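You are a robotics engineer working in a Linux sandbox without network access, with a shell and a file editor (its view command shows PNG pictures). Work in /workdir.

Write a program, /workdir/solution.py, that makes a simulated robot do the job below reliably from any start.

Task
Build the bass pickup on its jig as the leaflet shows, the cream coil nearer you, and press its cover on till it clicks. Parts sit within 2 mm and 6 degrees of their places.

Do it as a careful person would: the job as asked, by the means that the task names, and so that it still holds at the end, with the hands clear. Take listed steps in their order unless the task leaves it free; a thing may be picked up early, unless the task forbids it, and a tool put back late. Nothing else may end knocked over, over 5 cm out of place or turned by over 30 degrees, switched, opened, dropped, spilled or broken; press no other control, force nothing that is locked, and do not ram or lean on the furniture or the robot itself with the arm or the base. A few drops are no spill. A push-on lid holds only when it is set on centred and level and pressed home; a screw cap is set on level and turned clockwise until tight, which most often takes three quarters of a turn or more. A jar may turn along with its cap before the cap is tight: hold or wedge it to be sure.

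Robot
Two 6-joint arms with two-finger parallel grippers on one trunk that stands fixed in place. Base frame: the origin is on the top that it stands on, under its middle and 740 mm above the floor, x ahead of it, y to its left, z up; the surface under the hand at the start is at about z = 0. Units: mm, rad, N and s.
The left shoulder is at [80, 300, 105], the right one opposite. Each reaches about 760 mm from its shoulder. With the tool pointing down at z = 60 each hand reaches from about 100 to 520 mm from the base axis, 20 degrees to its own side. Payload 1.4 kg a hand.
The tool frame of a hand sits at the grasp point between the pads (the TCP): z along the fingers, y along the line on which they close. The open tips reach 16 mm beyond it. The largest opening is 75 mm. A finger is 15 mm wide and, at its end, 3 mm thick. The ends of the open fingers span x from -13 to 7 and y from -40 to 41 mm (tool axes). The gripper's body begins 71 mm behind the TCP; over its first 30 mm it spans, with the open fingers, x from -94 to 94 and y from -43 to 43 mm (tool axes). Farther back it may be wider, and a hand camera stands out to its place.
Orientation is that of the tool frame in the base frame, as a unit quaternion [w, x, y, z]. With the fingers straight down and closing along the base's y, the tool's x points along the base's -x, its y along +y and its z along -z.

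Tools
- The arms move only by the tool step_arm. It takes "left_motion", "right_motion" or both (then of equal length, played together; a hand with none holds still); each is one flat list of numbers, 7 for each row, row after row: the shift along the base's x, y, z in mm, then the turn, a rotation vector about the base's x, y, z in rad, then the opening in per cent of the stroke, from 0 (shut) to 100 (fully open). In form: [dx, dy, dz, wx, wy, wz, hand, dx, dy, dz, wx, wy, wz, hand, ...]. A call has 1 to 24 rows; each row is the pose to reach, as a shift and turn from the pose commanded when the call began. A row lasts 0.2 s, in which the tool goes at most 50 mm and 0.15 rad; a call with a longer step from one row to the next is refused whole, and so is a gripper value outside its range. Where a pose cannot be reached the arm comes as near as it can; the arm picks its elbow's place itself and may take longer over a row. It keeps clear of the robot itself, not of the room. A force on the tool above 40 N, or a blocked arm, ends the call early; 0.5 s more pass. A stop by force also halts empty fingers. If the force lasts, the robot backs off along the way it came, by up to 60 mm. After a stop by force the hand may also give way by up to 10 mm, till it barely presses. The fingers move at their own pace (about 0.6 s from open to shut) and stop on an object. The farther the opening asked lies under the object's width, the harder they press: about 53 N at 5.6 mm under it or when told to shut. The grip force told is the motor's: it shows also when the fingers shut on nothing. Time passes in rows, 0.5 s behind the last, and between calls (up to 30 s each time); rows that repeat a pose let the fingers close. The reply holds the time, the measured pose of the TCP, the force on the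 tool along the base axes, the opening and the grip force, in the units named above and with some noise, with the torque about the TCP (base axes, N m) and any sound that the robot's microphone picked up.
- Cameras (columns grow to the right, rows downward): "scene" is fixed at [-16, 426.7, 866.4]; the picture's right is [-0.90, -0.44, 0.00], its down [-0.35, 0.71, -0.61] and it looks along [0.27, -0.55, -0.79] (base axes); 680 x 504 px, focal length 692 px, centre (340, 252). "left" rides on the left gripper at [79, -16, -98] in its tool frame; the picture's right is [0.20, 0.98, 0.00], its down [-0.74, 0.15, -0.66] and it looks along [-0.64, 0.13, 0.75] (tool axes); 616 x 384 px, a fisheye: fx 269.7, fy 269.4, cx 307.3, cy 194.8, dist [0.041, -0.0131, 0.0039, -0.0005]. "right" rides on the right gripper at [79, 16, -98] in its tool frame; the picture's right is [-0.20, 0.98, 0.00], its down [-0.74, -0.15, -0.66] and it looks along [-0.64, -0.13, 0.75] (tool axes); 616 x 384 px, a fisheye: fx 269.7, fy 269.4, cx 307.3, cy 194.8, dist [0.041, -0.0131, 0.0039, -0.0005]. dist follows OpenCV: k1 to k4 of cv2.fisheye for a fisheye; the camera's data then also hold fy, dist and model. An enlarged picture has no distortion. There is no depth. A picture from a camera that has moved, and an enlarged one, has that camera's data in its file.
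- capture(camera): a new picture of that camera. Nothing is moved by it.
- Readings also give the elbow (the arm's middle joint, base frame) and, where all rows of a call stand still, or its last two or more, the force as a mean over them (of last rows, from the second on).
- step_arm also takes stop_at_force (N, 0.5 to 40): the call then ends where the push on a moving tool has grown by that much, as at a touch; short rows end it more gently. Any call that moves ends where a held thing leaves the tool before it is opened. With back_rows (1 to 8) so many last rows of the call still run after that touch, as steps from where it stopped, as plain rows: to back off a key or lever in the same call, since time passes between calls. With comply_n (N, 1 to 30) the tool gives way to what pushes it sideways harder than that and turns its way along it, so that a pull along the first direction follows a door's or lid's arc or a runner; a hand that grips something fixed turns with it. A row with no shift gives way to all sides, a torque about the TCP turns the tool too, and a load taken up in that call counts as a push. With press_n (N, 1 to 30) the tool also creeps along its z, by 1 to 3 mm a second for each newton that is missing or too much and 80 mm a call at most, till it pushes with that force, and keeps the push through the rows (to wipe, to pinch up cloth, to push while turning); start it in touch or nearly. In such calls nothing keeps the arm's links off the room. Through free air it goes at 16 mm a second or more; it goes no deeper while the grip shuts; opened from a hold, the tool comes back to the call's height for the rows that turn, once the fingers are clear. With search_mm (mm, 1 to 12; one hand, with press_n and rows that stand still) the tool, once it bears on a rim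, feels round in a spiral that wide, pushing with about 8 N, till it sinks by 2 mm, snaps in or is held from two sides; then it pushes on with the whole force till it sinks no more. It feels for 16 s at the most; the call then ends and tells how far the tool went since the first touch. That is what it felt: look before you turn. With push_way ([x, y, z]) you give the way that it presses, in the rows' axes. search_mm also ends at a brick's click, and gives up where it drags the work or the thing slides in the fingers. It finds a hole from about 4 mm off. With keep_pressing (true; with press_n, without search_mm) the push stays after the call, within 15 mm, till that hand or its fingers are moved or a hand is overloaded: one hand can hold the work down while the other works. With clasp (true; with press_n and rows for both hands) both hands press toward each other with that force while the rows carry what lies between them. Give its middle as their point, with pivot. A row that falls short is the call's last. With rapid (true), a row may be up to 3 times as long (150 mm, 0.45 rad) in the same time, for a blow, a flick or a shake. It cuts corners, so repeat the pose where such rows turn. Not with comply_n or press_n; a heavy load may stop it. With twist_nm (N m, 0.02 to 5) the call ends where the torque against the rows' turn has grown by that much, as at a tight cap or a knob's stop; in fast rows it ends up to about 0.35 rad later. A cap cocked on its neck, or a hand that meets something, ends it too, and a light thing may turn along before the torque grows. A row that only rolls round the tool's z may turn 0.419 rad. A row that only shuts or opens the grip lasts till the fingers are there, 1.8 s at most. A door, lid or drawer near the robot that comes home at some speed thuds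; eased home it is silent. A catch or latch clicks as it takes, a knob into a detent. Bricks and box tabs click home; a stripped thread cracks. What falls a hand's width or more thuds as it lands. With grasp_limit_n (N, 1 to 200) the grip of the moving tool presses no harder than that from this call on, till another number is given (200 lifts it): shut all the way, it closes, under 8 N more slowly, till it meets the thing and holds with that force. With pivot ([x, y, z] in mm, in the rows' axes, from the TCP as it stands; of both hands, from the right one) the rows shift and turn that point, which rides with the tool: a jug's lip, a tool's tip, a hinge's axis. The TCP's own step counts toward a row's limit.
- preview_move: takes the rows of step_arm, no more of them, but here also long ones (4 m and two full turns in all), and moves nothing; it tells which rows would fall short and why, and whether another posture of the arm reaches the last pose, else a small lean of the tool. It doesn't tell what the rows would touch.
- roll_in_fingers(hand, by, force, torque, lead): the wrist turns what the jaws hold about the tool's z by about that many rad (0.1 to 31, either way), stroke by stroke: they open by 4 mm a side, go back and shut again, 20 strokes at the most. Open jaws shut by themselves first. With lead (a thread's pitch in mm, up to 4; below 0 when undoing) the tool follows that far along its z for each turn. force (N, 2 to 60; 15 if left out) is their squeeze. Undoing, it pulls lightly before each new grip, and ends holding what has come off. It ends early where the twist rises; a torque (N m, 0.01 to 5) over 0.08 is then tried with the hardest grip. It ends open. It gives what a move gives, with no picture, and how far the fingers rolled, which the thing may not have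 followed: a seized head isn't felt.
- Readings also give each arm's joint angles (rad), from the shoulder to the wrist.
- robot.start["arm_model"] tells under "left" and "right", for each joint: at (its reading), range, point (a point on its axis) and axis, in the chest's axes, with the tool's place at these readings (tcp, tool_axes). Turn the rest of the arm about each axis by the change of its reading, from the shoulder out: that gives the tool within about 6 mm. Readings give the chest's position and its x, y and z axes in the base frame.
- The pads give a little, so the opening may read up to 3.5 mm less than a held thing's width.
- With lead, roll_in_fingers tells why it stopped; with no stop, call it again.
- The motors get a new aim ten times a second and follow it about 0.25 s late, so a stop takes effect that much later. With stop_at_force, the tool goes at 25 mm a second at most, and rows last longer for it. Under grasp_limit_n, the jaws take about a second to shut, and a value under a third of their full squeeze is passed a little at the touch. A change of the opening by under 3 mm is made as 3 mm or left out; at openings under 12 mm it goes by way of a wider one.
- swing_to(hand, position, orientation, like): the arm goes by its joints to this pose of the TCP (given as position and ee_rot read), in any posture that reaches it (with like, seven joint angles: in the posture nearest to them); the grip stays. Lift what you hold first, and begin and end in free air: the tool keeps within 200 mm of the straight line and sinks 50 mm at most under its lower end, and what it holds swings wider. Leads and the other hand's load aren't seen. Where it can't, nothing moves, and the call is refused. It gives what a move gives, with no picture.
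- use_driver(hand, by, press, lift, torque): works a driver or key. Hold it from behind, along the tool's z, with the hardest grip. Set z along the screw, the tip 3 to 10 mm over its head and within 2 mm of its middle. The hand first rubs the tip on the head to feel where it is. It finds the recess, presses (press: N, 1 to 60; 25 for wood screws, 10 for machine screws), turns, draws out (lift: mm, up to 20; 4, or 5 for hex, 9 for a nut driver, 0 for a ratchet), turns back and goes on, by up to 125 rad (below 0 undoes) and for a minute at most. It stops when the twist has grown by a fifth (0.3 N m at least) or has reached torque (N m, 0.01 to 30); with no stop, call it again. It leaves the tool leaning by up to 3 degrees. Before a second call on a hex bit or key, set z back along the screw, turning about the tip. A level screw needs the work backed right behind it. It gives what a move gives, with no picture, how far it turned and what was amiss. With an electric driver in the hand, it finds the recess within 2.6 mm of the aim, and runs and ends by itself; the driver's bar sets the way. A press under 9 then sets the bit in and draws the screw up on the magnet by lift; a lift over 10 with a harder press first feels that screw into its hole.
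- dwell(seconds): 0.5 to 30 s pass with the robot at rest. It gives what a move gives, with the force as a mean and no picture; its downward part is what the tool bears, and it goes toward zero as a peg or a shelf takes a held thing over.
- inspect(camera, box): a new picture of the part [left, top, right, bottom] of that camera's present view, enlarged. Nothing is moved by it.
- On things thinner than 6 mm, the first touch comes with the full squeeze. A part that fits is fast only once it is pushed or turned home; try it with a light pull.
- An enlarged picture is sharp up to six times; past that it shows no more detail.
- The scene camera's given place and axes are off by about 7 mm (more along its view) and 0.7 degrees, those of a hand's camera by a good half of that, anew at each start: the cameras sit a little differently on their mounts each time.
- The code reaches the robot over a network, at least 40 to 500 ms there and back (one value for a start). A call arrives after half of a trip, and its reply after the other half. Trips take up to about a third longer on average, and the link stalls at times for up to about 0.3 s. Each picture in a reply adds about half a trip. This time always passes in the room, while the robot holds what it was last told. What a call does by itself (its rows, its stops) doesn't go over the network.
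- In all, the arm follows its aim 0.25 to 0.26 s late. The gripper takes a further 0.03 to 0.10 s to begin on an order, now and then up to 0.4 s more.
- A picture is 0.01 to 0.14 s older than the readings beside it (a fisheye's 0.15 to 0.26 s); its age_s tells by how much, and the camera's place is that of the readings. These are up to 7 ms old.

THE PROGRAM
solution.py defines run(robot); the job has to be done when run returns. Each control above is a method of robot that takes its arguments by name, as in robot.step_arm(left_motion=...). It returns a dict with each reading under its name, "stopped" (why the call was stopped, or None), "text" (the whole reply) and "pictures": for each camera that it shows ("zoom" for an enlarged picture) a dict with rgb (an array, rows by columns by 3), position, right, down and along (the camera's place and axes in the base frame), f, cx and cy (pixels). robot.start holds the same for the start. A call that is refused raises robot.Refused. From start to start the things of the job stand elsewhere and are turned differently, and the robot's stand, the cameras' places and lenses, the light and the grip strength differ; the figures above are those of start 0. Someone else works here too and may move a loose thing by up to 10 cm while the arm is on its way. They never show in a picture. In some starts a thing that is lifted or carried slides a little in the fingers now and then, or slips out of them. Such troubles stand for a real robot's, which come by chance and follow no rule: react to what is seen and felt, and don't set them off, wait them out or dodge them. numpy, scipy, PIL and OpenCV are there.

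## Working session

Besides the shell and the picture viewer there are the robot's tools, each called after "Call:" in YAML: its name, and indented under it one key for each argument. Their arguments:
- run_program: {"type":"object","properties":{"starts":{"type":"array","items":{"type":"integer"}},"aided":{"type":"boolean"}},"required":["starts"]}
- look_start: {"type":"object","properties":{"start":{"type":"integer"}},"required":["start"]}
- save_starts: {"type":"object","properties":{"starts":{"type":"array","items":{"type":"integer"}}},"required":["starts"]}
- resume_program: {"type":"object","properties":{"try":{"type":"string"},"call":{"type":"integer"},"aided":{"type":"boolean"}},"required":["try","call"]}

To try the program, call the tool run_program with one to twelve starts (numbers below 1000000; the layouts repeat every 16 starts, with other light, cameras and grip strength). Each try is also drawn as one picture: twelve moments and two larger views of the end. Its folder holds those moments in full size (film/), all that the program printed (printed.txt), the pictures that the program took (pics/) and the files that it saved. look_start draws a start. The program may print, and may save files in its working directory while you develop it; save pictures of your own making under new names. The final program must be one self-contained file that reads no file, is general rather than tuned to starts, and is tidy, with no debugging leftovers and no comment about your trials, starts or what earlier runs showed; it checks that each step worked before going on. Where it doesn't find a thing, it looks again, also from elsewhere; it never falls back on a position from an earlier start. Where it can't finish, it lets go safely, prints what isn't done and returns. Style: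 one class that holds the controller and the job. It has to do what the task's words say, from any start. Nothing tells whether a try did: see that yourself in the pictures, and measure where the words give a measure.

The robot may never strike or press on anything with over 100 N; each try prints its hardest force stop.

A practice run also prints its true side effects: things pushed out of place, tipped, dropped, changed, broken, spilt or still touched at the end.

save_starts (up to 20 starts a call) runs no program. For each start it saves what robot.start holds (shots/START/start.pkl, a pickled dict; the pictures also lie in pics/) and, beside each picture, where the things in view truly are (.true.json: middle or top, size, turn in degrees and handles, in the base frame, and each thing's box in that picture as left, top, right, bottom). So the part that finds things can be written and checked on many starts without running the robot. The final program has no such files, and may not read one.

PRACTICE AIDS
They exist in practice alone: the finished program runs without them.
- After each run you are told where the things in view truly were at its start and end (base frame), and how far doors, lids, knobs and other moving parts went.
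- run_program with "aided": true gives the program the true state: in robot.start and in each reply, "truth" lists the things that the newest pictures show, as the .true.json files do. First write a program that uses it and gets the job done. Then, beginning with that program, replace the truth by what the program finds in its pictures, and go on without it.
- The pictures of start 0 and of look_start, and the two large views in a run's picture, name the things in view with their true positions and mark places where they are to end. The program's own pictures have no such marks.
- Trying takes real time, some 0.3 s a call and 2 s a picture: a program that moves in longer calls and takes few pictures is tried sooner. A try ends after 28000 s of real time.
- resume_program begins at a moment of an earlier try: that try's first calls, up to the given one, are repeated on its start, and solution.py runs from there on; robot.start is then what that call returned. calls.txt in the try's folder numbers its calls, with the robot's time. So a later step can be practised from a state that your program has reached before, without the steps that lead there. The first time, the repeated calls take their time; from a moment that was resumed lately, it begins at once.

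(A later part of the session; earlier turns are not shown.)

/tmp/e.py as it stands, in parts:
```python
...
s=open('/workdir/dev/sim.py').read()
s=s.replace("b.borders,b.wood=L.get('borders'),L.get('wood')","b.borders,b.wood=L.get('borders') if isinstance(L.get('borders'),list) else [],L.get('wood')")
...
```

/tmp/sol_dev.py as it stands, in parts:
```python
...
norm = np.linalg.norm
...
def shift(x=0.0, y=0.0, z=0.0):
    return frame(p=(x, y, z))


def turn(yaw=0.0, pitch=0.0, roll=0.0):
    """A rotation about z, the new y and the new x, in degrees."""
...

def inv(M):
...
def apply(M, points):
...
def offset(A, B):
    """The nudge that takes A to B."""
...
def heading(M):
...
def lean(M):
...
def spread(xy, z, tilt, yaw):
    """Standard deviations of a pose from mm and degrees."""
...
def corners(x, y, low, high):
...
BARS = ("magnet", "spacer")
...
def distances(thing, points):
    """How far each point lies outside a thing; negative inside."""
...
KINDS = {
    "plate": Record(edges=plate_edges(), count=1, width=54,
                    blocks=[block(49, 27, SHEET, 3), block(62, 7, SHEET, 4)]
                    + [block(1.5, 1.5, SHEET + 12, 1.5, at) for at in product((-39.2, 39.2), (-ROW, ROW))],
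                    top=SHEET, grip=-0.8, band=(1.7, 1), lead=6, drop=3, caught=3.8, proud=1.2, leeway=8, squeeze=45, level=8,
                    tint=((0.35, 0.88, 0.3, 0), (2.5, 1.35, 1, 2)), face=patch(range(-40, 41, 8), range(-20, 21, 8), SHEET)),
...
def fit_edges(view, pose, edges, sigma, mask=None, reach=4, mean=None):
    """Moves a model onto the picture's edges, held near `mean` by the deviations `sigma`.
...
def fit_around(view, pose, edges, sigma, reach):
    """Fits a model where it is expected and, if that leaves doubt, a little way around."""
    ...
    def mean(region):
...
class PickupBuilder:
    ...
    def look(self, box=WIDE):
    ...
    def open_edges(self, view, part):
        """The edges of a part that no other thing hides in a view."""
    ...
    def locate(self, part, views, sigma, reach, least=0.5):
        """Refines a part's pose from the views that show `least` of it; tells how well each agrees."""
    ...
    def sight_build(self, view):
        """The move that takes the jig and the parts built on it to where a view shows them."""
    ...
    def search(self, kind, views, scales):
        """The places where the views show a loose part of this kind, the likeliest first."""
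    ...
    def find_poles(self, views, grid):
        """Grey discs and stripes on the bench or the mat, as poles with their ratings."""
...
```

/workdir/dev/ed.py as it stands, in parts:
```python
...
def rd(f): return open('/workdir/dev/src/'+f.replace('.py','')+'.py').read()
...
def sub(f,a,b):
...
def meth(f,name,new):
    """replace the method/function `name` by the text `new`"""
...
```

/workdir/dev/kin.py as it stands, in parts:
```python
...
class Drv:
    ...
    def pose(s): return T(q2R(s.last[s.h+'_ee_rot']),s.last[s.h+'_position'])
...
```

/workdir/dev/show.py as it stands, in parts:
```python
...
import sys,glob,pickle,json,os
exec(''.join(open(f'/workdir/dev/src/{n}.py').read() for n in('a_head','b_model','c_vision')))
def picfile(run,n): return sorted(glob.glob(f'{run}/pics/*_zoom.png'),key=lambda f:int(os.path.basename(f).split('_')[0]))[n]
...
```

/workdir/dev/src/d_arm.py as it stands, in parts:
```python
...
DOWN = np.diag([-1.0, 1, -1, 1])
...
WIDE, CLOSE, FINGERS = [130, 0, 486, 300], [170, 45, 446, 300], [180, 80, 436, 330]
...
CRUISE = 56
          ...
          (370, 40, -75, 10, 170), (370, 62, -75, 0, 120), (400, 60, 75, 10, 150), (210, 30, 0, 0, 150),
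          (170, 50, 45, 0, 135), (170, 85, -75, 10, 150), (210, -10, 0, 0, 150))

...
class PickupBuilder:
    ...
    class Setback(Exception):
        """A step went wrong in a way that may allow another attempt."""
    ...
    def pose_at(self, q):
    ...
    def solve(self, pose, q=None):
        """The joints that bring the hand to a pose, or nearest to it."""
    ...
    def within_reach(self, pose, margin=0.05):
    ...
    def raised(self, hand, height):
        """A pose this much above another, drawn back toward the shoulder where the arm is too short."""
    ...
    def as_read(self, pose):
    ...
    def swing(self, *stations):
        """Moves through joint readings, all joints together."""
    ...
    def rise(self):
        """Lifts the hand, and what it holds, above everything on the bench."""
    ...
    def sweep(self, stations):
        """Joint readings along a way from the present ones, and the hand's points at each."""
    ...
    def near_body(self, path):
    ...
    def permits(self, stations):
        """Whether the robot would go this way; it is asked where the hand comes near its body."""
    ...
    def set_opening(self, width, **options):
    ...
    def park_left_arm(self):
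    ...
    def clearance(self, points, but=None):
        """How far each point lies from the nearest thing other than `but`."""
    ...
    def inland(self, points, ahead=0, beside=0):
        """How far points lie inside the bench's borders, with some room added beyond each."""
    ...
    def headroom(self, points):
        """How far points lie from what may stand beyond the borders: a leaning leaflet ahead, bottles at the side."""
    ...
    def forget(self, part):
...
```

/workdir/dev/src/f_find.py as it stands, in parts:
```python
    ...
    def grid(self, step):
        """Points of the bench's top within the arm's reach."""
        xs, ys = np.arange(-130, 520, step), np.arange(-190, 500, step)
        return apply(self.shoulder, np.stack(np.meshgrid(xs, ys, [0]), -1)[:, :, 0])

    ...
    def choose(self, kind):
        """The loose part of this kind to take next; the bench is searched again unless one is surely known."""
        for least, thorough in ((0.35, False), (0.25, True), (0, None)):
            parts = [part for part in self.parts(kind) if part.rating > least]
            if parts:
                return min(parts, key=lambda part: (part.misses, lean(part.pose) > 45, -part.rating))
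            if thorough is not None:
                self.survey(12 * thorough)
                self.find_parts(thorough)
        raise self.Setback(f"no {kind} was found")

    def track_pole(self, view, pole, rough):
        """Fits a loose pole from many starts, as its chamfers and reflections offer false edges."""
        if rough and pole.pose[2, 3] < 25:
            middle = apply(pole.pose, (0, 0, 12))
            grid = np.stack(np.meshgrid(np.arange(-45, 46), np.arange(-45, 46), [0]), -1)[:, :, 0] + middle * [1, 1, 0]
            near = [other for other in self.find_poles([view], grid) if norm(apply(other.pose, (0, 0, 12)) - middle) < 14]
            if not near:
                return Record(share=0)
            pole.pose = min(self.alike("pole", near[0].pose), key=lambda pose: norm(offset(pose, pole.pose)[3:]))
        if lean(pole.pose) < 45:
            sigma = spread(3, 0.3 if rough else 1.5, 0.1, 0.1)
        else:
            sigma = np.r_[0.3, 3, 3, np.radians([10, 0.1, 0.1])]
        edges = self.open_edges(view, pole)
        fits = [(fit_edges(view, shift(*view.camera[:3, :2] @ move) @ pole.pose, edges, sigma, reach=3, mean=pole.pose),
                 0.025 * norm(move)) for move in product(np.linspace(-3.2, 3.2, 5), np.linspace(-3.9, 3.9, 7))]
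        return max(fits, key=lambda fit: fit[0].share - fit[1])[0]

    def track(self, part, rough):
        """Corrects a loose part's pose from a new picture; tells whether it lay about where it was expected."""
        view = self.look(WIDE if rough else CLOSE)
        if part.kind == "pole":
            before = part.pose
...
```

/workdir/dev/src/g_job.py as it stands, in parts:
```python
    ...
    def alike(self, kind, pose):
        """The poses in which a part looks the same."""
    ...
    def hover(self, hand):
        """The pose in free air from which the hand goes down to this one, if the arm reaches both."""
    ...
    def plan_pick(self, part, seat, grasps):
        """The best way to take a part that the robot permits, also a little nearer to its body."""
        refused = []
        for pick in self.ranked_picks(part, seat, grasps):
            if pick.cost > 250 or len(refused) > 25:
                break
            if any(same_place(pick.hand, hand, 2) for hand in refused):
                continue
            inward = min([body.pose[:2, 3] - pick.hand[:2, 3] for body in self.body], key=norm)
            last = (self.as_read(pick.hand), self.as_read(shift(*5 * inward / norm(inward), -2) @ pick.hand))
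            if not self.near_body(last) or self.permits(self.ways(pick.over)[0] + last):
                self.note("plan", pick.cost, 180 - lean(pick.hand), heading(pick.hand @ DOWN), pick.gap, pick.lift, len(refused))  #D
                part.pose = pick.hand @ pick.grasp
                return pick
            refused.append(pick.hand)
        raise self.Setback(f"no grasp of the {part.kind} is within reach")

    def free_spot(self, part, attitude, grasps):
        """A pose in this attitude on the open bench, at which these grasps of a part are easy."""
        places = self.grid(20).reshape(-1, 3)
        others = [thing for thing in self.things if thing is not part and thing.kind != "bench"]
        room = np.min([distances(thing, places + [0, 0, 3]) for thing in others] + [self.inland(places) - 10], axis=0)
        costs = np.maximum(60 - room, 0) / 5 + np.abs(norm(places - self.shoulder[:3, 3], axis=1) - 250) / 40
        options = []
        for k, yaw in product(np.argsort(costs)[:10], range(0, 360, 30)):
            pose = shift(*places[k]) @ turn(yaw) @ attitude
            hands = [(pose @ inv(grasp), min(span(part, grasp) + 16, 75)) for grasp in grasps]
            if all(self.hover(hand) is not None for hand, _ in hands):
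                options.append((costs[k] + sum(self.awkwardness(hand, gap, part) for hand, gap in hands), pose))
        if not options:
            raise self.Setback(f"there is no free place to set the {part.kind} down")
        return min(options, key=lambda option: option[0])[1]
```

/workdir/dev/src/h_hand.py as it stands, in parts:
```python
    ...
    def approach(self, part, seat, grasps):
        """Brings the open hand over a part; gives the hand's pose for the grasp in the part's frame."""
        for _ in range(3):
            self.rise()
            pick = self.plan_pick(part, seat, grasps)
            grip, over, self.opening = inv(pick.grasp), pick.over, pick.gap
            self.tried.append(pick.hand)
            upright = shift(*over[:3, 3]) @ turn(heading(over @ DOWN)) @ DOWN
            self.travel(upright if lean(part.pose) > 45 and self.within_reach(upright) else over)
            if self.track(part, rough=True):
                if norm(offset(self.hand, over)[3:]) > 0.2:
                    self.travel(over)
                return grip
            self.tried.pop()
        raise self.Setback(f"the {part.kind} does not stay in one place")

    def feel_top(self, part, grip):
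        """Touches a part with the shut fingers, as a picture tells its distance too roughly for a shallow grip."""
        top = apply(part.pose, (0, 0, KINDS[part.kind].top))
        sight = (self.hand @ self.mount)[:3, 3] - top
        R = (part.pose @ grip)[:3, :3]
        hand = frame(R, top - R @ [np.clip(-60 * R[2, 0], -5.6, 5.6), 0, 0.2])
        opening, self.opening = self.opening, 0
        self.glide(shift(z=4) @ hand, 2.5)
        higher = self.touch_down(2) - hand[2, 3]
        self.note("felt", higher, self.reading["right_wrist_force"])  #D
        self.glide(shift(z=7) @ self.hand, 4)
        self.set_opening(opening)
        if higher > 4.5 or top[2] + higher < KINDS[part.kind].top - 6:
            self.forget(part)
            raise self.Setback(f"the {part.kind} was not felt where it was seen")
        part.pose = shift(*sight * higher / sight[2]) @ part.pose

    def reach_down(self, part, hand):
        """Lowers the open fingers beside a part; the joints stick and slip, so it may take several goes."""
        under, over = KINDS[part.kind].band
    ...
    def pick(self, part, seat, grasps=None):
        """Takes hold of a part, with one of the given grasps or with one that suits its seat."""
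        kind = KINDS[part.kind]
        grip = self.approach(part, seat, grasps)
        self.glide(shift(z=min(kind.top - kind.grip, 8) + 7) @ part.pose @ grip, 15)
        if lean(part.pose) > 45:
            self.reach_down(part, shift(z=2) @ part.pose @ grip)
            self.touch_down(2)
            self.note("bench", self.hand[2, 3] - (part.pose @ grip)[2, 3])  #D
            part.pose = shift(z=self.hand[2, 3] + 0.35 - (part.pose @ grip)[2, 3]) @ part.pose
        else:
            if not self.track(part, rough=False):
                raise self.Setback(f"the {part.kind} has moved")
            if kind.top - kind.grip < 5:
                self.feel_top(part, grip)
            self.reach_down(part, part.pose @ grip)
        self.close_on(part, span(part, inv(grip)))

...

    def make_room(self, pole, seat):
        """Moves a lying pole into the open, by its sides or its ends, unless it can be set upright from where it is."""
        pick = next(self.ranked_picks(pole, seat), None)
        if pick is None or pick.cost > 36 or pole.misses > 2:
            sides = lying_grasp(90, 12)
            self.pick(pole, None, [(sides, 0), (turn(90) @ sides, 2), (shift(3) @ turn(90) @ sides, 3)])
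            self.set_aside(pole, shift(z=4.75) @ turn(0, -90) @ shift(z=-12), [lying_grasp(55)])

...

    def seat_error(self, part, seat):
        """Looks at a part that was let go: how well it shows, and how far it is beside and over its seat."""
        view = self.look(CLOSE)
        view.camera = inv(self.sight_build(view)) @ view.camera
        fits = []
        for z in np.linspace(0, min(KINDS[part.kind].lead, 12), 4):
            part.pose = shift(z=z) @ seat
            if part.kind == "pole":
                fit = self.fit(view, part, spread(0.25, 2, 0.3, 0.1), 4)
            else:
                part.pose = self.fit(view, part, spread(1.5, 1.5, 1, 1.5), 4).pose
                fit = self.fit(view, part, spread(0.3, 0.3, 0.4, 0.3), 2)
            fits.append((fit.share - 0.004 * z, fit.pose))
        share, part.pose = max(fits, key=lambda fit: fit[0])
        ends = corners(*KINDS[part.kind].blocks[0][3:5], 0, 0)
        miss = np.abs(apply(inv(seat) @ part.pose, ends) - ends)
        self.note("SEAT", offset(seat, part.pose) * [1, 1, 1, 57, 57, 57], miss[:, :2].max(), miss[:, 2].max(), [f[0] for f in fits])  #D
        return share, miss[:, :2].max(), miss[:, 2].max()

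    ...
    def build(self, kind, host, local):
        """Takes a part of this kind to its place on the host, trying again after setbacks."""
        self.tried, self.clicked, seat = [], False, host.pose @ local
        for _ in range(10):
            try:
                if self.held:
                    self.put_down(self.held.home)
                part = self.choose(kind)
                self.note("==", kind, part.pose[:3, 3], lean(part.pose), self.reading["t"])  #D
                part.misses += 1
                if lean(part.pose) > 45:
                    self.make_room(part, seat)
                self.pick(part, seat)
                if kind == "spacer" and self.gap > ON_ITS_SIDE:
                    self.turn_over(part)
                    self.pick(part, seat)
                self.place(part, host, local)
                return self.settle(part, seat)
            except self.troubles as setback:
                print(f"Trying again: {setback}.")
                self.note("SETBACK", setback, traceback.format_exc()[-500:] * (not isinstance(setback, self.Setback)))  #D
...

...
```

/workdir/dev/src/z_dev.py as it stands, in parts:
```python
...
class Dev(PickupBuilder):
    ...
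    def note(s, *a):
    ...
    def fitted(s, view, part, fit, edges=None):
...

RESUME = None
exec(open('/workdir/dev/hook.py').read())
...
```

View /workdir/v/s.png

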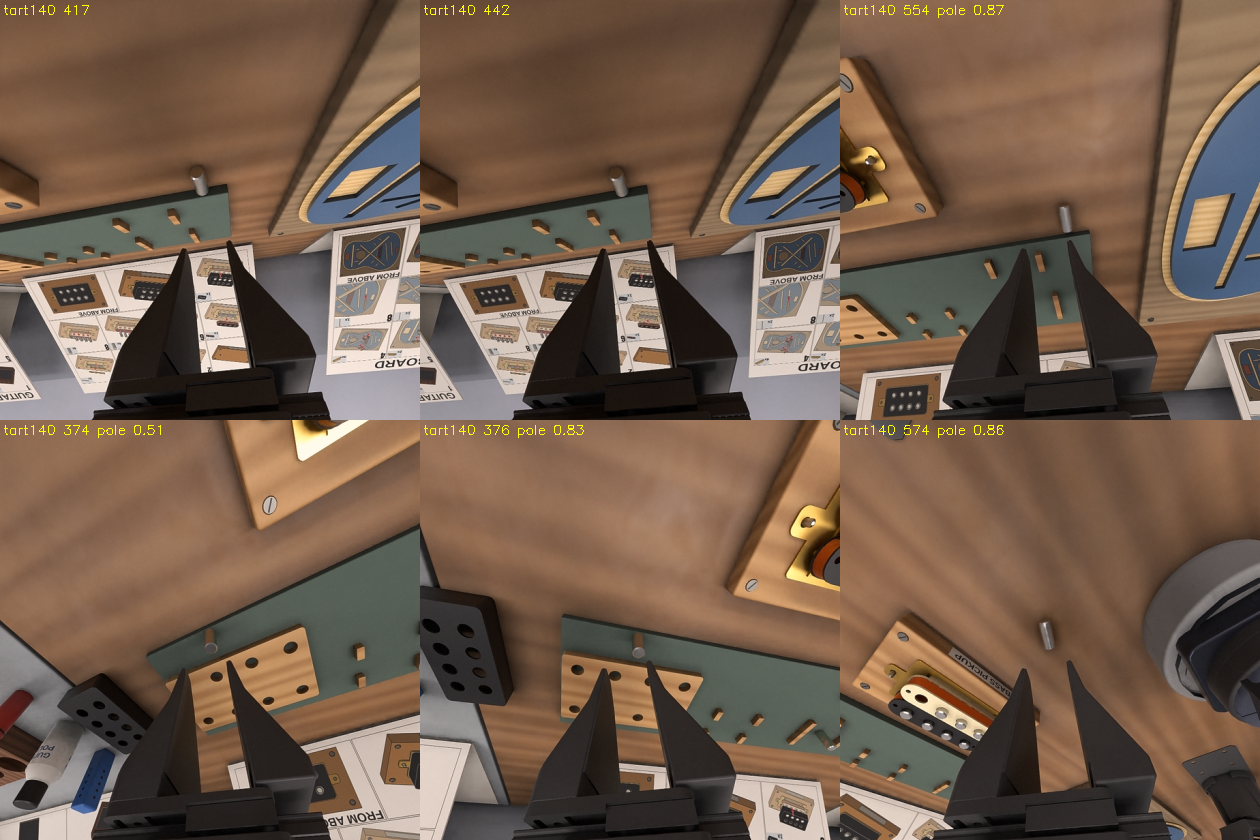

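```bash
cd /workdir; grep -v "  fit" runs/027_start135/notes.txt | cut -c1-170 | grep -v "touch\|grasp \[\|found\|border\|mat \|preview" | awk '$1>60 && $1<400'; grep "SEAT\|FELT\|press" runs/027_start135/notes.txt | tail -14;  grep "SEAT\|FELT\|HEIGHT" runs/027_start140/notes.txt | head -14
```

```text
61 held 0.83 [-1.14 -0.06  1.78 -0.31  0.22  0.16] [0.58 0.58 0.83]
63 held 0.95 [-0.49  0.05 -0.06  0.09 -0.15  0.04] [0.95 0.   0.  ]
63 aim [-7.01  8.18 39.96  1.97  1.34  0.1 ] 8.31
65 held 0.96 [-0.03 -0.02  0.03 -0.13 -0.05  0.02] [0.96 0.   0.  ]
65 aim [-0.27  1.11 10.06 -0.12 -0.39 -0.08] 1.18
67 held 0.95 [ 0.   -0.01  0.   -0.09 -0.04 -0.02] [0.95 0.   0.  ]
67 aim [-0.03 -0.25 10.34 -0.23 -0.13 -0.02] 0.28
69 at [-0.27 -0.38  2.54 -0.31  0.28 -0.09] [-0.3 -0.4  3.8]
69 HEIGHT 2.54 3.80 [-0.3 -0.4  3.8]
72 SEAT [0.12 0.29 0.29 0.13 0.28 0.  ] 0.29 0.59 [0.96 0.95 0.94 0.52]
72 == magnet [366.77 -17.04  14.02] 0.86 136.70
73 plan 0.28 0.86 90.22 28 0.00 0
75 track 0.91
77 track 0.89
80 felt 0.81 [0.8 1.7 3.9]
84 down [0.17 0.02 0.82] [-1.3 -1.9 -0.3]
85 grip 11.00 30.80
87 held 0.78 [-0.24  0.11 -0.04 -0.18 -0.1   0.  ] [0.78 0.72 0.94]
93 jig 0.33
96 held 1.00 [-0.24 -0.09 -0.02  0.1   0.04  0.1 ] [1. 0. 0.]
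96 aim [-0.63  0.45 34.93  0.39  3.43  0.31] 2.88
97 !! stopped in row 4 (right hand): the held thing left the tool; the commanded pose is now the measured one stopped in row 4 (right hand): the held thing left the tool;
97 SETBACK at seat the magnet slipped out of the fingers
100 SEAT [ 1.22  0.07 -0.07 -0.04  0.36  0.49] 1.27 0.28 [0.47 0.44 0.45 0.42]
100 SETBACK the magnet does not show in its seat 
124 poles 179,-100,12:0.72 436,-342,4:0.59 151,-63,12:0.56 311,-265,12:0.55 441,-367,12:0.55 360,-131,20:0.49 375,-160,20:0.40 359,-252,20:0.40 -34,-245,4:0.18 504,-286,1
124 == magnet [ 259.76 -122.59   19.32] 2.07 224.60
124 plan 0.92 2.07 95.92 28 0.00 0
126 track 0.96
128 track 0.92
132 felt -0.94 [-0.2 -0.7  4.6]
136 down [-0.56 -1.2   0.84] [-0.7  0.9  0.2]
137 grip 11.00 29.10
139 held 0.82 [ 0.62 -0.12  0.1   0.15  0.07 -0.02] [0.82 0.86 0.  ]
145 jig -0.85
148 held 0.93 [ 0.88 -0.05  0.03  0.01 -0.01  0.02] [0.85 0.93 0.  ]
148 aim [-0.5   2.68 34.22 -0.27  3.68  0.24] 2.75
150 held 0.85 [-0.89 -0.03  0.03 -0.03  0.01  0.06] [0.76 0.85 0.  ]
150 aim [ 0.12 -0.92  6.74 -0.3   0.04 -0.19] 1.05
152 held 0.90 [-2.36 -0.01  0.02 -0.05 -0.03 -0.01] [0.85 0.9  0.  ]
152 aim [-2.38 -0.06  6.36 -0.17 -0.05  0.01] 2.78
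154 held 0.92 [-0.03  0.    0.   -0.05  0.02 -0.01] [0.92 0.   0.  ]
154 aim [ 0.86 -0.93  7.03 -0.08  0.05  0.1 ] 1.01
162 HEIGHT -0.32 0.80 [-1.1 -2.3  2.6]
165 SEAT [ 0.04  0.24  0.47  0.05 -0.34  0.01] 0.25 0.68 [0.86 0.84 0.94 0.92]
165 == spacer [ 457.52 -133.44   15.79] 1.10 320.80
166 plan 0.56 1.10 -89.48 21.00 0.00 0
169 track 1.00
171 track 1.00
174 felt -1.20 [-1.9 -1.2  1.3]
178 down [-0.23  0.24  0.92] [ 1.4 -0.1  1. ]
179 grip 4.00 36.10
181 held 1.00 [ 0.18 -0.22  0.07  0.38  0.04  0.28] [1. 0. 0.]
188 jig -1.74
191 held 0.78 [ 0.1   0.04 -0.   -0.07 -0.02 -0.1 ] [0.78 0.74 0.78]
191 aim [-3.31 -0.04 37.39  0.33  3.74 -0.24] 5.66
193 held 0.87 [-0.01 -0.03  0.01  0.03 -0.02 -0.01] [0.87 0.74 0.  ]
193 aim [ 2.52  2.82  5.47  0.02 -0.27 -0.4 ] 3.01
195 held 0.87 [-0.   -0.02  0.01  0.02 -0.02 -0.02] [0.87 0.73 0.  ]
195 aim [ 0.69 -0.15  6.99 -0.06 -0.02 -0.01] 0.27
203 HEIGHT -0.18 0.80 [-0.2 -1.2  4.3]
206 SEAT [0.56 0.01 0.21 0.04 0.01 0.32] 0.58 0.22 [0.99 0.98 0.86 0.87]
206 == spacer [ 423.41 -133.71   15.55] 1.29 408.00
207 plan 0.50 1.29 90.41 21.00 0.00 0
209 track 0.99
209 plan 0.51 2.34 90.56 21.00 0.00 0
211 track 0.99
213 track 0.81
217 felt -8.39 [-2.  -1.2 -0.1]
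221 down [-1.06  0.03  0.45] [-1.2 -1.1  0.3]
222 grip 4.00 36.60
224 held 0.65 [-2.54  0.03 -0.   -0.05 -0.01 -0.1 ] [0.52 0.65 0.76]
232 jig -1.50
235 held 0.83 [-0.37 -0.06  4.31  0.1  -5.67  0.14] [0.59 0.64 0.83]
235 aim [-1.53 -1.66 40.09 -0.17 -2.23  0.65] 4.07
237 held 0.62 [ 0.05  0.08 -0.02 -0.13 -0.01 -0.08] [0.62 0.62 0.76]
237 aim [ 0.39 -0.75  6.76  0.11  0.34  0.28] 0.94
239 held 0.77 [-0.07 -0.01 -0.01  0.02 -0.01  0.  ] [0.77 0.6  0.76]
239 aim [ 0.73  0.01  6.26 -0.09 -0.1  -0.05] 0.35
245 HEIGHT 1.39 0.80 [ 0.  -0.3  4.4]
250 jig 4.52
253 held 0.48 [ 0.95  0.06 -0.02 -0.1  -0.05 -0.1 ] [0.35 0.48 0.6 ]
253 aim [ 1.35  0.01 18.23 -0.87  3.16  0.08] 1.92
255 held 0.68 [ 1.11  0.11  1.29 -0.18 -6.33 -0.18] [0.35 0.46 0.68]
255 aim [ 0.85 -1.86  9.15  0.17 -5.98  0.1 ] 3.55
257 held 0.86 [-0.01  0.13 -0.03 -0.21 -0.02 -0.13] [0.86 0.88 0.  ]
257 aim [ 0.89 -0.47  6.38 -0.23 -0.2  -0.11] 0.56
262 HEIGHT 1.52 0.80 [-1.5 -2.1  1.8]
267 jig 7.30
270 held 1.00 [-0.61  0.06 -2.49 -0.1  -0.49 -0.04] [0.32 0.5  1.  ]
270 aim [-2.01 -0.62 15.75 -0.77  2.87 -0.15] 2.99
272 held 1.00 [-0.01  0.01 -0.   -0.02 -0.    0.01] [1. 0. 0.]
272 aim [-0.39 -0.8   6.83  0.44  0.56  0.33] 1.05
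274 held 1.00 [-0.01  0.   -0.   -0.01 -0.    0.02] [1. 0. 0.]
274 aim [-0.61  0.33  5.58  0.06 -0.25  0.03] 0.95
280 HEIGHT -0.20 0.80 [-0.5 -1.5  4. ]
283 SEAT [ 0.46  0.57  0.94  0.02 -0.17  0.7 ] 0.99 1.04 [0.78 0.8  0.8  0.75]
283 == black coil [151.06  59.73   1.96] 0.20 577.80
284 plan 0.06 0.20 73.12 38 0.00 0
286 track 0.98
288 track 0.92
290 down [-0.46  1.47  1.1 ] [ 0.5 -0.7  0.6]
291 grip 20.80 33.50
293 held 0.92 [ 1.16  0.02  1.69 -0.29 -0.17  0.04] [0.5  0.67 0.92]
295 held 0.86 [ 0.04  0.   -0.06  0.03 -0.05  0.08] [0.86 0.57 0.  ]
295 aim [-0.46  1.09 33.03  0.11 -0.26 -0.05] 1.20
297 held 0.93 [ 0.04  0.01  0.02 -0.03 -0.01  0.05] [0.93 0.   0.  ]
297 aim [-0.62  0.07  7.31  0.05  0.08  0.42] 0.69
299 at [ 0.18  0.25 -0.1  -0.13 -0.07 -0.06] [1.2 0.2 3.5]
299 HEIGHT -0.10 4.90 [1.2 0.2 3.5]
302 SEAT [ 0.16 -0.08  0.27 -0.21  0.26  0.11] 0.18 0.51 [0.93 0.93 0.64 0.59]
327 poles 179,-100,12:0.72 436,-342,4:0.57 151,-63,12:0.56 311,-265,12:0.56 441,-367,12:0.53 360,-131,20:0.50 376,-160,20:0.41 358,-252,20:0.39 -34,-244,4:0.18 114,-399,1
350 poles 151,-63,12:0.60 179,-100,12:0.59 436,-342,4:0.55 311,-265,12:0.53 440,-366,12:0.50 360,-251,20:0.47 361,-132,20:0.40 376,-161,20:0.38 59,-409,4:0.22 316,191,4:0
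350 == cream coil [ 73.01 -87.21   1.59] 3.73 701.00
351 plan 1.75 3.73 17.60 38 3.15 0
354 track 0.76
356 track 0.97
360 felt -2.20 [0.1 0.3 3.5]
364 down [-0.83  0.01  0.16] [ 0.4 -1.2 -0.5]
365 grip 20.50 31.90
366 !! stopped in row 5 (right hand): the held thing left the tool; the commanded pose is now the measured one stopped in row 5 (right hand): the held thing left the tool
366 SETBACK the cream coil slipped out of the fingers 
389 poles 179,-100,12:0.68 436,-342,4:0.58 311,-264,12:0.54 441,-366,12:0.54 151,-63,12:0.54 360,-131,20:0.48 359,-252,20:0.40 376,-160,20:0.39 -34,-246,4:0.18 115,-399,1
389 == cream coil [ 70.09 -83.9    3.87] 1.51 784.60
390 plan 2.64 11.31 -0.66 38 3.15 0
393 track 0.76
395 track 0.92
398 felt -1.78 [0.8 0.1 2.9]
434 FELT 0.56
453 SEAT [-0.13  0.02  0.39 -0.01 -0.08 -0.  ] 0.13 0.40 [0.74 0.5  0.58 0.56]
473 SEAT [-0.05  0.02  0.44 -0.01 -0.03 -0.  ] 0.05 0.44 [0.87 0.55 0.51 0.56]
493 SEAT [-0.02 -0.03 -0.    0.03 -0.03  0.  ] 0.03 0.01 [0.8  0.52 0.56 0.39]
513 SEAT [-0.14  0.    0.22  0.   -0.08  0.  ] 0.14 0.23 [0.77 0.47 0.6  0.53]
533 SEAT [-0.04  0.    0.65 -0.   -0.03  0.  ] 0.04 0.65 [0.55 0.43 0.38 0.27]
547 press 8 [ 1.   -0.65  0.52] [0.6 1.6 9.1]
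549 FELT -0.44
568 SEAT [-0.19  0.06  0.43 -0.04 -0.13 -0.  ] 0.19 0.44 [0.96 0.47 0.4  0.47]
588 SEAT [-0.05  0.04  0.3  -0.04 -0.03 -0.  ] 0.05 0.31 [0.99 0.39 0.44 0.46]
625 SEAT [-0.14 -0.03  0.32  0.02 -0.08  0.  ] 0.14 0.33 [0.93 0.34 0.2  0.18]
647 SEAT [-0.08  0.32  1.16  0.01  0.03  0.02] 0.33 1.19 [0.82 0.8  0.4  0.46]
662 press 30 [3.52 3.06 5.79] [-3.2  2.4 30.4]
664 FELT 0.94
106 HEIGHT 0.06 3.80 [ 0.3 -0.4  1.7]
109 SEAT [ 0.01  0.13  0.41 -0.47  0.26  0.06] 0.18 0.86 [0.99 0.98 0.98 0.75]
144 HEIGHT 0.53 0.80 [-0.2 -0.8  5.1]
147 SEAT [-0.09  0.3   0.59  0.07 -0.4  -0.08] 0.35 0.83 [1.   1.   0.99 0.99]
182 HEIGHT 0.56 0.80 [0.9 0.1 3.6]
185 SEAT [ 0.43 -0.06  0.11 -0.07  0.13 -0.52] 0.45 0.19 [0.9  0.96 0.85 0.85]
220 HEIGHT -0.31 0.80 [ 0.9 -0.2  3.7]
223 SEAT [ 0.39  0.19 -0.42 -0.1   0.09 -0.15] 0.40 0.48 [0.96 0.92 0.89 0.93]
244 HEIGHT 0.44 4.90 [1.6 2.3 4.8]
247 SEAT [ 0.5   0.07  0.91 -0.17 -0.18  0.01] 0.50 1.09 [0.98 0.97 0.96 0.62]
270 HEIGHT 2.19 4.90 [0.6 2.  4.2]
273 SEAT [ 0.64 -0.17  0.78  0.29  0.19 -0.04] 0.65 0.98 [0.99 0.98 0.97 0.42]
288 HEIGHT 2.22 9.33 [ 0.6 -1.5  4.8]
291 SEAT [ 0.25 -0.06  0.36  0.04  0.14 -0.  ] 0.25 0.38 [0.93 0.4  0.32 0.33]
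```

```bash
cd /workdir; awk '$1>=207 && $1<=224' runs/027_start135/notes.txt | cut -c1-150; python3 dev/show.py 027_135 -s420 209 211 213 224 272 283
```

```text
207 plan 0.50 1.29 90.41 21.00 0.00 0
209   fit spacer 0.74 60 [-0.05  1.06  0.12 -0.27 -0.81  0.42]
209   fit spacer 0.97 60 [-0.14  0.03  0.25 -0.07  0.19  0.01]
209   fit spacer 0.87 60 [-0.19  0.04  0.4  -0.05  0.22  0.01]
209   fit spacer 0.89 60 [-0.16  0.09  0.63 -0.04  0.02  0.01]
209   fit spacer 0.80 59 [-0.21  0.04  0.28 -0.03  0.12  0.04]
209   fit spacer 0.99 60 [-0.56  0.08  1.06 -0.62  0.81 -0.1 ]
209   fit spacer 0.90 60 [ 0.27  0.05  0.72 -0.37  2.23 -0.28]
209 track 0.99
209 plan 0.51 2.34 90.56 21.00 0.00 0
211   fit spacer 0.99 60 [ 1.29  0.4   0.81 -0.36  2.55 -0.18]
211 track 0.99
213   fit spacer 0.81 60 [ 0.2  -0.06  0.07 -0.16  0.77 -0.39]
213 track 0.81
217   touch 2 21.58 [-2.  -1.2 -0.1]
217 felt -8.39 [-2.  -1.2 -0.1]
221 down [-1.06  0.03  0.45] [-1.2 -1.1  0.3]
222 grip 4.00 36.60
222 grasp [ 0.   -0.79  0.   -0.56  0.    0.18]
224   fit spacer 0.52 26 [-0.19  0.02 -0.02 -0.04 -0.03 -0.08]
224   fit spacer 0.65 28 [-2.54  0.03 -0.   -0.05 -0.01 -0.1 ]
224   fit spacer 0.52 28 [-1.84  0.03 -0.01 -0.06 -0.02 -0.12]
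224   fit spacer 0.41 25 [ 1.4   0.01 -0.   -0.01 -0.01 -0.05]
224   fit spacer 0.48 24 [ 2.91  0.01 -0.01 -0.02 -0.01 -0.05]
224   fit spacer 0.17 24 [-0.56 -0.    3.81  0.01 -0.24  0.  ]
224   fit spacer 0.48 26 [-0.02  0.11  2.9  -0.16 -6.76 -0.14]
224   fit spacer 0.48 24 [-0.42 -0.02  4.13  0.04  5.98  0.04]
224   fit spacer 0.43 26 [-0.45  0.08  1.06 -0.12 -0.79 -0.11]
224   fit spacer 0.52 26 [ 0.31  0.03  1.76 -0.05 -6.18 -0.05]
224   fit spacer 0.19 24 [-0.36 -0.02  2.11  0.04  5.98  0.04]
224   fit spacer 0.57 26 [-0.02  0.02 -0.22 -0.02 -0.55 -0.07]
224   fit spacer 0.76 28 [-0.81 -0.08  0.33  0.11 -6.08  0.07]
224   fit spacer 0.20 26 [-0.41  0.04 -0.49 -0.07  5.54 -0.05]
224   fit spacer 0.52 26 [ 0.36 -0.03 -1.63  0.05  0.2   0.01]
224   fit spacer 0.60 28 [ 0.39  0.11 -2.62 -0.19 -6.32 -0.17]
224   fit spacer 0.35 26 [-0.7   0.02 -2.35 -0.03  5.36 -0.05]
224   fit spacer 0.44 28 [-0.04  0.08 -4.5  -0.13 -0.44 -0.12]
224   fit spacer 0.63 28 [ 0.77  0.04 -4.01 -0.06 -5.8  -0.1 ]
224   fit spacer 0.44 28 [-0.2   0.01 -4.03 -0.03  5.89 -0.02]
224 held 0.65 [-2.54  0.03 -0.   -0.05 -0.01 -0.1 ] [0.52 0.65 0.76]
```

View /workdir/v/s.png

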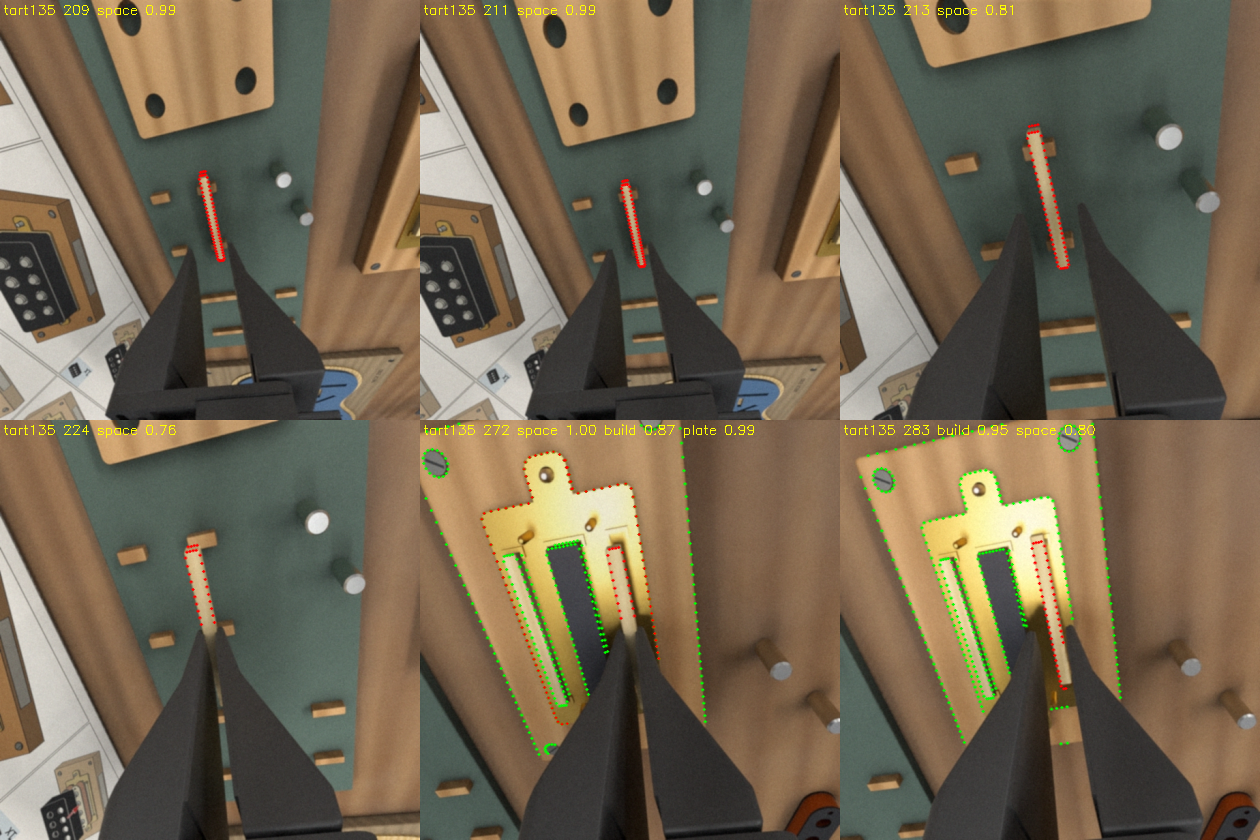

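```bash
cd /workdir; python3 dev/show.py 027_135 -s600 -raw 283:60,120,400,460 302:100,100,500,500
```

```text
(no output)
```

View /workdir/v/s.png

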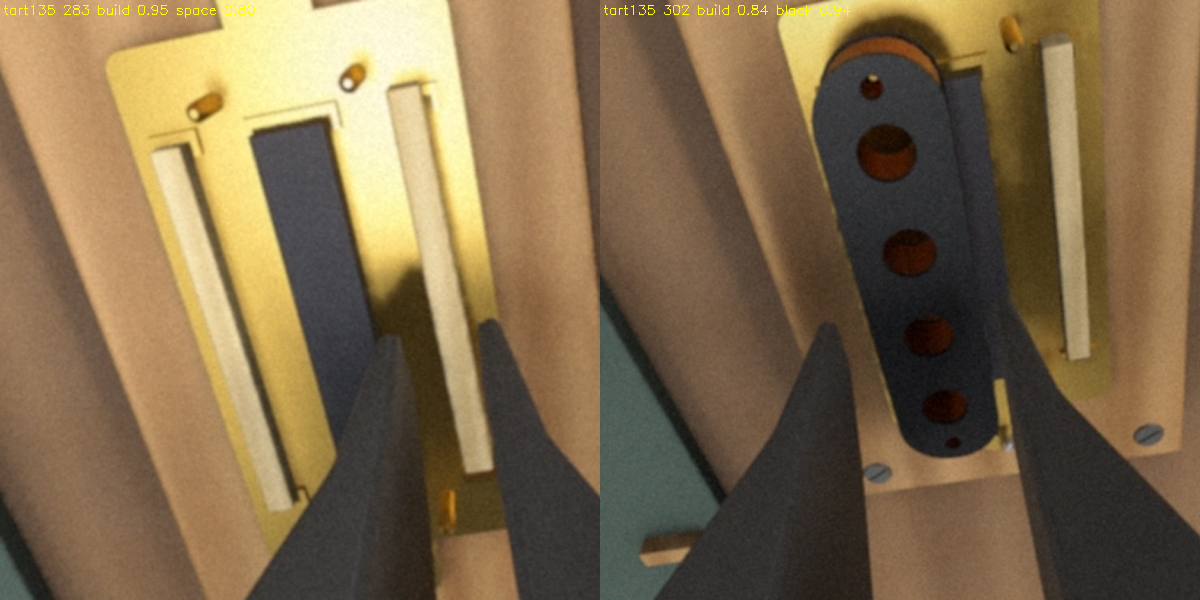

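```bash
cd /workdir; cp -r dev/src dev/src_v19; python3 - <<'E'
exec(open('/workdir/dev/ed.py').read())
meth('d_arm','ways','''
    def tucked(self, q):
        """These readings with the hand drawn in to the shoulder, where it passes the trunk at any bearing."""
        return np.r_[q[0], self.solve(self.shoulder @ shift(135, 0, 90) @ DOWN)[1:5], q[5]]

    def ways(self, pose):
        """Ways for the joints to a pose: those that keep clearest of things, and one past the shoulder."""
        goal, groups, ways = self.as_read(pose), np.array([0, 1, 1, 1, 1, 2]), []
        higher = [self.raised(end, 70) for end in (self.hand, pose)]
        ends = [(self.q, goal, 0)]
        if all(end is not None for end in higher):
            ends.append((*map(self.as_read, higher), 8))
        for (a, b, detour), first in product(ends, list(product((False, True), repeat=3))[:-1]):
            stations = (self.q, a, np.where(np.array(first)[groups], b, a), b, goal)
            stations = tuple(q for before, q in zip(stations, stations[1:]) if norm(q - before) > 0) or (goal,)
            points = self.sweep(stations)[1]
            lack = np.maximum(15 - np.minimum(self.clearance(points, self.held), self.headroom(points)).min(1), 0)
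            ways.append((lack.max() + lack.mean() + detour + 4 * any(first), stations))
        ways = [stations for _, stations in sorted(ways, key=lambda way: way[0])]
        return ways[:2] + [(self.tucked(self.q), self.tucked(goal), goal)]
''')
meth('d_arm','travel','''
    def route(self, pose, onward=()):
        """A way to a pose that the robot permits, and from there on through further readings; or None."""
        return next((way for way in self.ways(pose) if self.permits(way + onward)), None)

    def travel(self, pose):
        """Goes to a pose in free air."""
        self.rise()
        for _ in range(2):
            way = self.route(pose)
            if way is None:
                self.swing(self.tucked(self.q))
            elif self.swing(*way) or norm(self.hand[:3, 3] - pose[:3, 3]) < 20:
                return
        raise self.Setback("the hand did not get where it was sent")
''')
sub('g_job','''            if not self.near_body(last) or self.permits(self.ways(pick.over)[0] + last):''','''            if self.route(pick.over, last):''')
sub('g_job','''        room = np.min([distances(thing, places + [0, 0, 3]) for thing in others] + [self.inland(places) - 10], axis=0)
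''','''        room = np.min([distances(thing, places + [0, 0, 3]) for thing in others] + [self.inland(places) - 10]
                      + [distances(thing, places) - 70 for thing in self.body], axis=0)
''')
sub('g_job','''            if all(self.hover(hand) is not None for hand, _ in hands):''','''            if all(self.hover(hand) is not None and not self.near_body([self.as_read(hand)]) for hand, _ in hands):''')
sub('g_job','np.argsort(costs)[:10]','np.argsort(costs)[:16]')
sub('h_hand','''            upright = shift(*over[:3, 3]) @ turn(heading(over @ DOWN)) @ DOWN
            self.travel(upright if lean(part.pose) > 45 and self.within_reach(upright) else over)
''','''            upright = self.raised(shift(*pick.hand[:3, 3]) @ turn(heading(over @ DOWN)) @ DOWN, CRUISE)
            self.travel(upright if lean(part.pose) > 45 and upright is not None and self.route(upright) else over)
''')
meth('e_see' if 'def track_pole' in rd('e_see') else 'f_find','track_pole','''
    def track_pole(self, view, pole, rough):
        """Fits a loose pole from many starts, as its chamfers and reflections offer false edges."""
        poses, fits = [pole.pose], []
        if rough and pole.pose[2, 3] < 25:
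            middle = apply(pole.pose, (0, 0, 12))
            grid = np.stack(np.meshgrid(np.arange(-45, 46), np.arange(-45, 46), [0]), -1)[:, :, 0] + middle * [1, 1, 0]
            near = [other for other in self.find_poles([view], grid) if norm(apply(other.pose, (0, 0, 12)) - middle) < 14]
            poses += [min(self.alike("pole", other.pose), key=lambda pose: norm(offset(pose, pole.pose)[3:]))
                      for other in near[:1]]
        for pole.pose in poses:
            if lean(pole.pose) < 45:
                sigma = spread(3, 0.3 if rough else 1.5, 0.1, 0.1)
            else:
                sigma = np.r_[0.3, 3, 3, np.radians([10, 0.1, 0.1])]
            edges = self.open_edges(view, pole)
            for move in product(np.linspace(-3.2, 3.2, 5), np.linspace(-3.9, 3.9, 7)):
                start = shift(*view.camera[:3, :2] @ move) @ pole.pose
                fits.append((fit_edges(view, start, edges, sigma, reach=3, mean=pole.pose), 0.025 * norm(move)))
        pole.pose = poses[0]
        return max(fits, key=lambda fit: fit[0].share - fit[1])[0]
''')
f='f_find'
meth(f,'track','''
    def track_part(self, view, part, rough):
        """Fits a loose part, which may have been moved; one picture hardly tells a lean, so level is preferred."""
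        sigma = spread(4, 3, 3, 4) if rough else spread(2, 2, 1.5, 2)
        edges = self.open_edges(view, part)
        fit = fit_around(view, part.pose, edges, sigma, 9 if rough else 4)
        if fit.share < 0.85 and rough:
            self.forget(part)
            for other in self.search(part.kind, [view], (0.96, 1, 1.05))[:2]:
                found = self.fit(view, other, sigma)
                if found.share > fit.share + 0.08:
                    fit, edges = found, self.open_edges(view, other)
            self.things.append(part)
        level = fit_edges(view, shift(*fit.pose[:3, 3]) @ turn(heading(fit.pose)), edges, spread(2, 4, 0.4, 2))
        return level if lean(part.pose) < 4 and level.share > fit.share - 0.08 else fit

    def track(self, part, view, rough):
        """Corrects a loose part's pose from a new picture; tells whether it lay about where it was expected."""
        fit = (self.track_pole if part.kind == "pole" else self.track_part)(view, part, rough)
        self.fitted(view, part, fit)  #D
        self.note("track", fit.share, lean(fit.pose), fit.pose[2, 3])  #D
        if part.kind == "pole" and not rough and (fit.share < 0.6 or fit.count < 20):
            return True
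        if fit.share < (0.6 if part.kind == "pole" else 0.7):
            self.forget(part)
            raise self.Setback(f"the {part.kind} is not where it was seen")
        moved, part.pose = offset(part.pose, fit.pose), fit.pose
        return norm(moved[:3]) < 8 and norm(moved[3:]) < (0.3 if part.kind == "pole" else 0.09)
''')
sub('h_hand','if self.track(part, rough=True):','if self.track(part, self.look(), rough=True):')
sub('h_hand','''            if not self.track(part, rough=False):
                raise self.Setback(f"the {part.kind} has moved")
            if kind.top - kind.grip < 5:
                self.feel_top(part, grip)
''','''            view = self.look(CLOSE)
            if not self.track(part, view, rough=False):
                raise self.Setback(f"the {part.kind} has moved")
            if kind.top - kind.grip < 5 and abs(self.feel_top(part, grip)) > 2.5:
                part.pose = self.fit(view, part, spread(1, 0.1, 4, 1), 3).pose
''')
sub('h_hand','''        """Touches a part with the shut fingers, as a picture tells its distance too roughly for a shallow grip."""''','''        """Touches a part with the shut fingers, corrects its distance and tells how much higher it lay."""''')
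sub('h_hand','''        part.pose = shift(*sight * higher / sight[2]) @ part.pose

''','''        part.pose = shift(*sight * higher / sight[2]) @ part.pose
        return higher

''')
sub(f,'key=lambda part: (part.misses, lean(part.pose) > 45, -part.rating))','key=lambda part: (part.misses, part.rating < 0.35, lean(part.pose) > 45, -part.rating))')
sub(f,'np.arange(-130, 520, step)','np.arange(-200, 520, step)')
meth('h_hand','seat_error','''
    def seat_views(self, part, seat):
        """Pictures of a part that was let go, from where the hand is and, unless it is a pole, from its side."""
        views = [self.look(CLOSE)]
        if part.kind != "pole":
            over = shift(*seat[:2, 3], max(self.hand[2, 3], CRUISE))
            sides = [over @ turn(heading(seat) + yaw) @ DOWN for yaw in (90, -90, 60, -60, 120, -120)]
            side = next((side for side in sides if self.within_reach(side) and self.route(side)), None)
            if side is not None:
                self.travel(side)
                views.append(self.look(CLOSE))
        for view in views:
            view.camera = inv(self.sight_build(view)) @ view.camera
        return views

    def seat_error(self, part, seat):
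        """Looks at a part that was let go: how well it shows, and how far it is beside and over its seat."""
        views, fits = self.seat_views(part, seat), []
        for x, z in product((0, -2, 2) if part.kind in BARS else (0,), np.linspace(0, min(KINDS[part.kind].lead, 12), 4)):
            part.pose = seat @ shift(x, 0, z)
            if part.kind == "pole":
                fit = self.fit(views[0], part, spread(0.25, 2, 0.3, 0.1), 4)
                part.pose, shares = fit.pose, [fit.share]
            else:
                self.locate(part, views, spread(1.5, 1.5, 1, 1.5), 4, 0.2)
                self.locate(part, views, spread(1, 1, 1, 1), 3, 0.2)
                shares = self.locate(part, views, spread(0.15, 0.15, 0.2, 0.15), 2, 0.2)
            fits.append((np.mean(shares or [0]) - 0.004 * z, part.pose))
        share, part.pose = max(fits, key=lambda fit: fit[0])
        ends = corners(*KINDS[part.kind].blocks[0][3:5], 0, 0)
        miss = np.abs(apply(inv(seat) @ part.pose, ends) - ends)
        self.note("SEAT", offset(seat, part.pose) * [1, 1, 1, 57, 57, 57], miss[:, :2].max(), miss[:, 2].max(), [f[0] for f in fits])  #D
        return share, miss[:, :2].max(), miss[:, 2].max()
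''')
sub('h_hand','''    def make_room(self, pole, seat):''','''    def make_room(self, pole, seat, anyway):''')
sub('h_hand','pick.cost > 36 or pole.misses > 2:','pick.cost > 36 or anyway:')
sub('h_hand','''        for _ in range(10):
            try:
                if self.held:''','''        for attempt in range(12):
            try:
                if self.held:''')
sub('h_hand','self.make_room(part, seat)','self.make_room(part, seat, attempt % 3 == 2)')
sub(f,'if part.rating > least]','if part.rating > least and part.misses < 3]')
sub('c_vision','(170, 85, -75, 10, 150), (210, -10','(170, 85, -75, 10, 150), (150, 130, -75, 10, 150), (210, -10')
E
sed -i 's/if view.n == s.robot.n: s.note(.  fit./if view.n == s.robot.n and VERBOSE: s.note("  fit"/; s/^RESUME = None/RESUME = None; VERBOSE = False/; s/\[:170\])$/[:400])/' dev/src/z_dev.py; grep -n "VERBOSE\|400" dev/src/z_dev.py
cat > dev/hook.py <<'E'
class Hook(Dev):
    def run(s):
        s.park_left_arm()
        s.set_opening(75)
        for r,z in ((110,90),(135,90),(160,90),(135,130),(135,60)):
            for roll in np.radians([-115,-90,-45,0,45,90,115]):
                t=s.solve(s.shoulder@shift(r,0,z)@DOWN)
                qs=[np.r_[s.zero[0]+np.radians(b)*s.axes[0,2],t[1:5],roll] for b in np.arange(-30,171,10)]
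                rows=s.rows(s.pose_at(s.q),[s.pose_at((s.q+qs[0])/2)]+[s.pose_at(q) for q in qs])
                try: s.note(r,z,int(np.degrees(roll)),s.robot.preview_move(right_motion=rows)['text'][:200])
                except s.robot.Refused as e: s.note('ref',e)
        s.note(s.limits,s.zero,s.axes)
        for b in (105,130): 
            s.travel(s.shoulder @ turn(b) @ shift(150, 0, 150) @ turn(0, -10) @ turn(-75) @ DOWN);s.look()
E
python3 dev/build.py dev
```

```text
27:        if ex or s.reading['stopped']: s.note('!!', s.reading['stopped'], ' / '.join(ex)[:400])
37:        if view.n == s.robot.n and VERBOSE: s.note("  fit", part.kind if part else 'build', fit.share, fit.count, *([offset(part.pose, fit.pose) * [1, 1, 1, 57, 57, 57]] if part else []))
63:RESUME = None; VERBOSE = False
dev 1794 linesTraceback (most recent call last):
  File "<stdin>", line 166, in <module>
  File "<string>", line 5, in sub
AssertionError: ('c_vision', 0, '(170, 85, -75, 10, 150), (210, -10')
```

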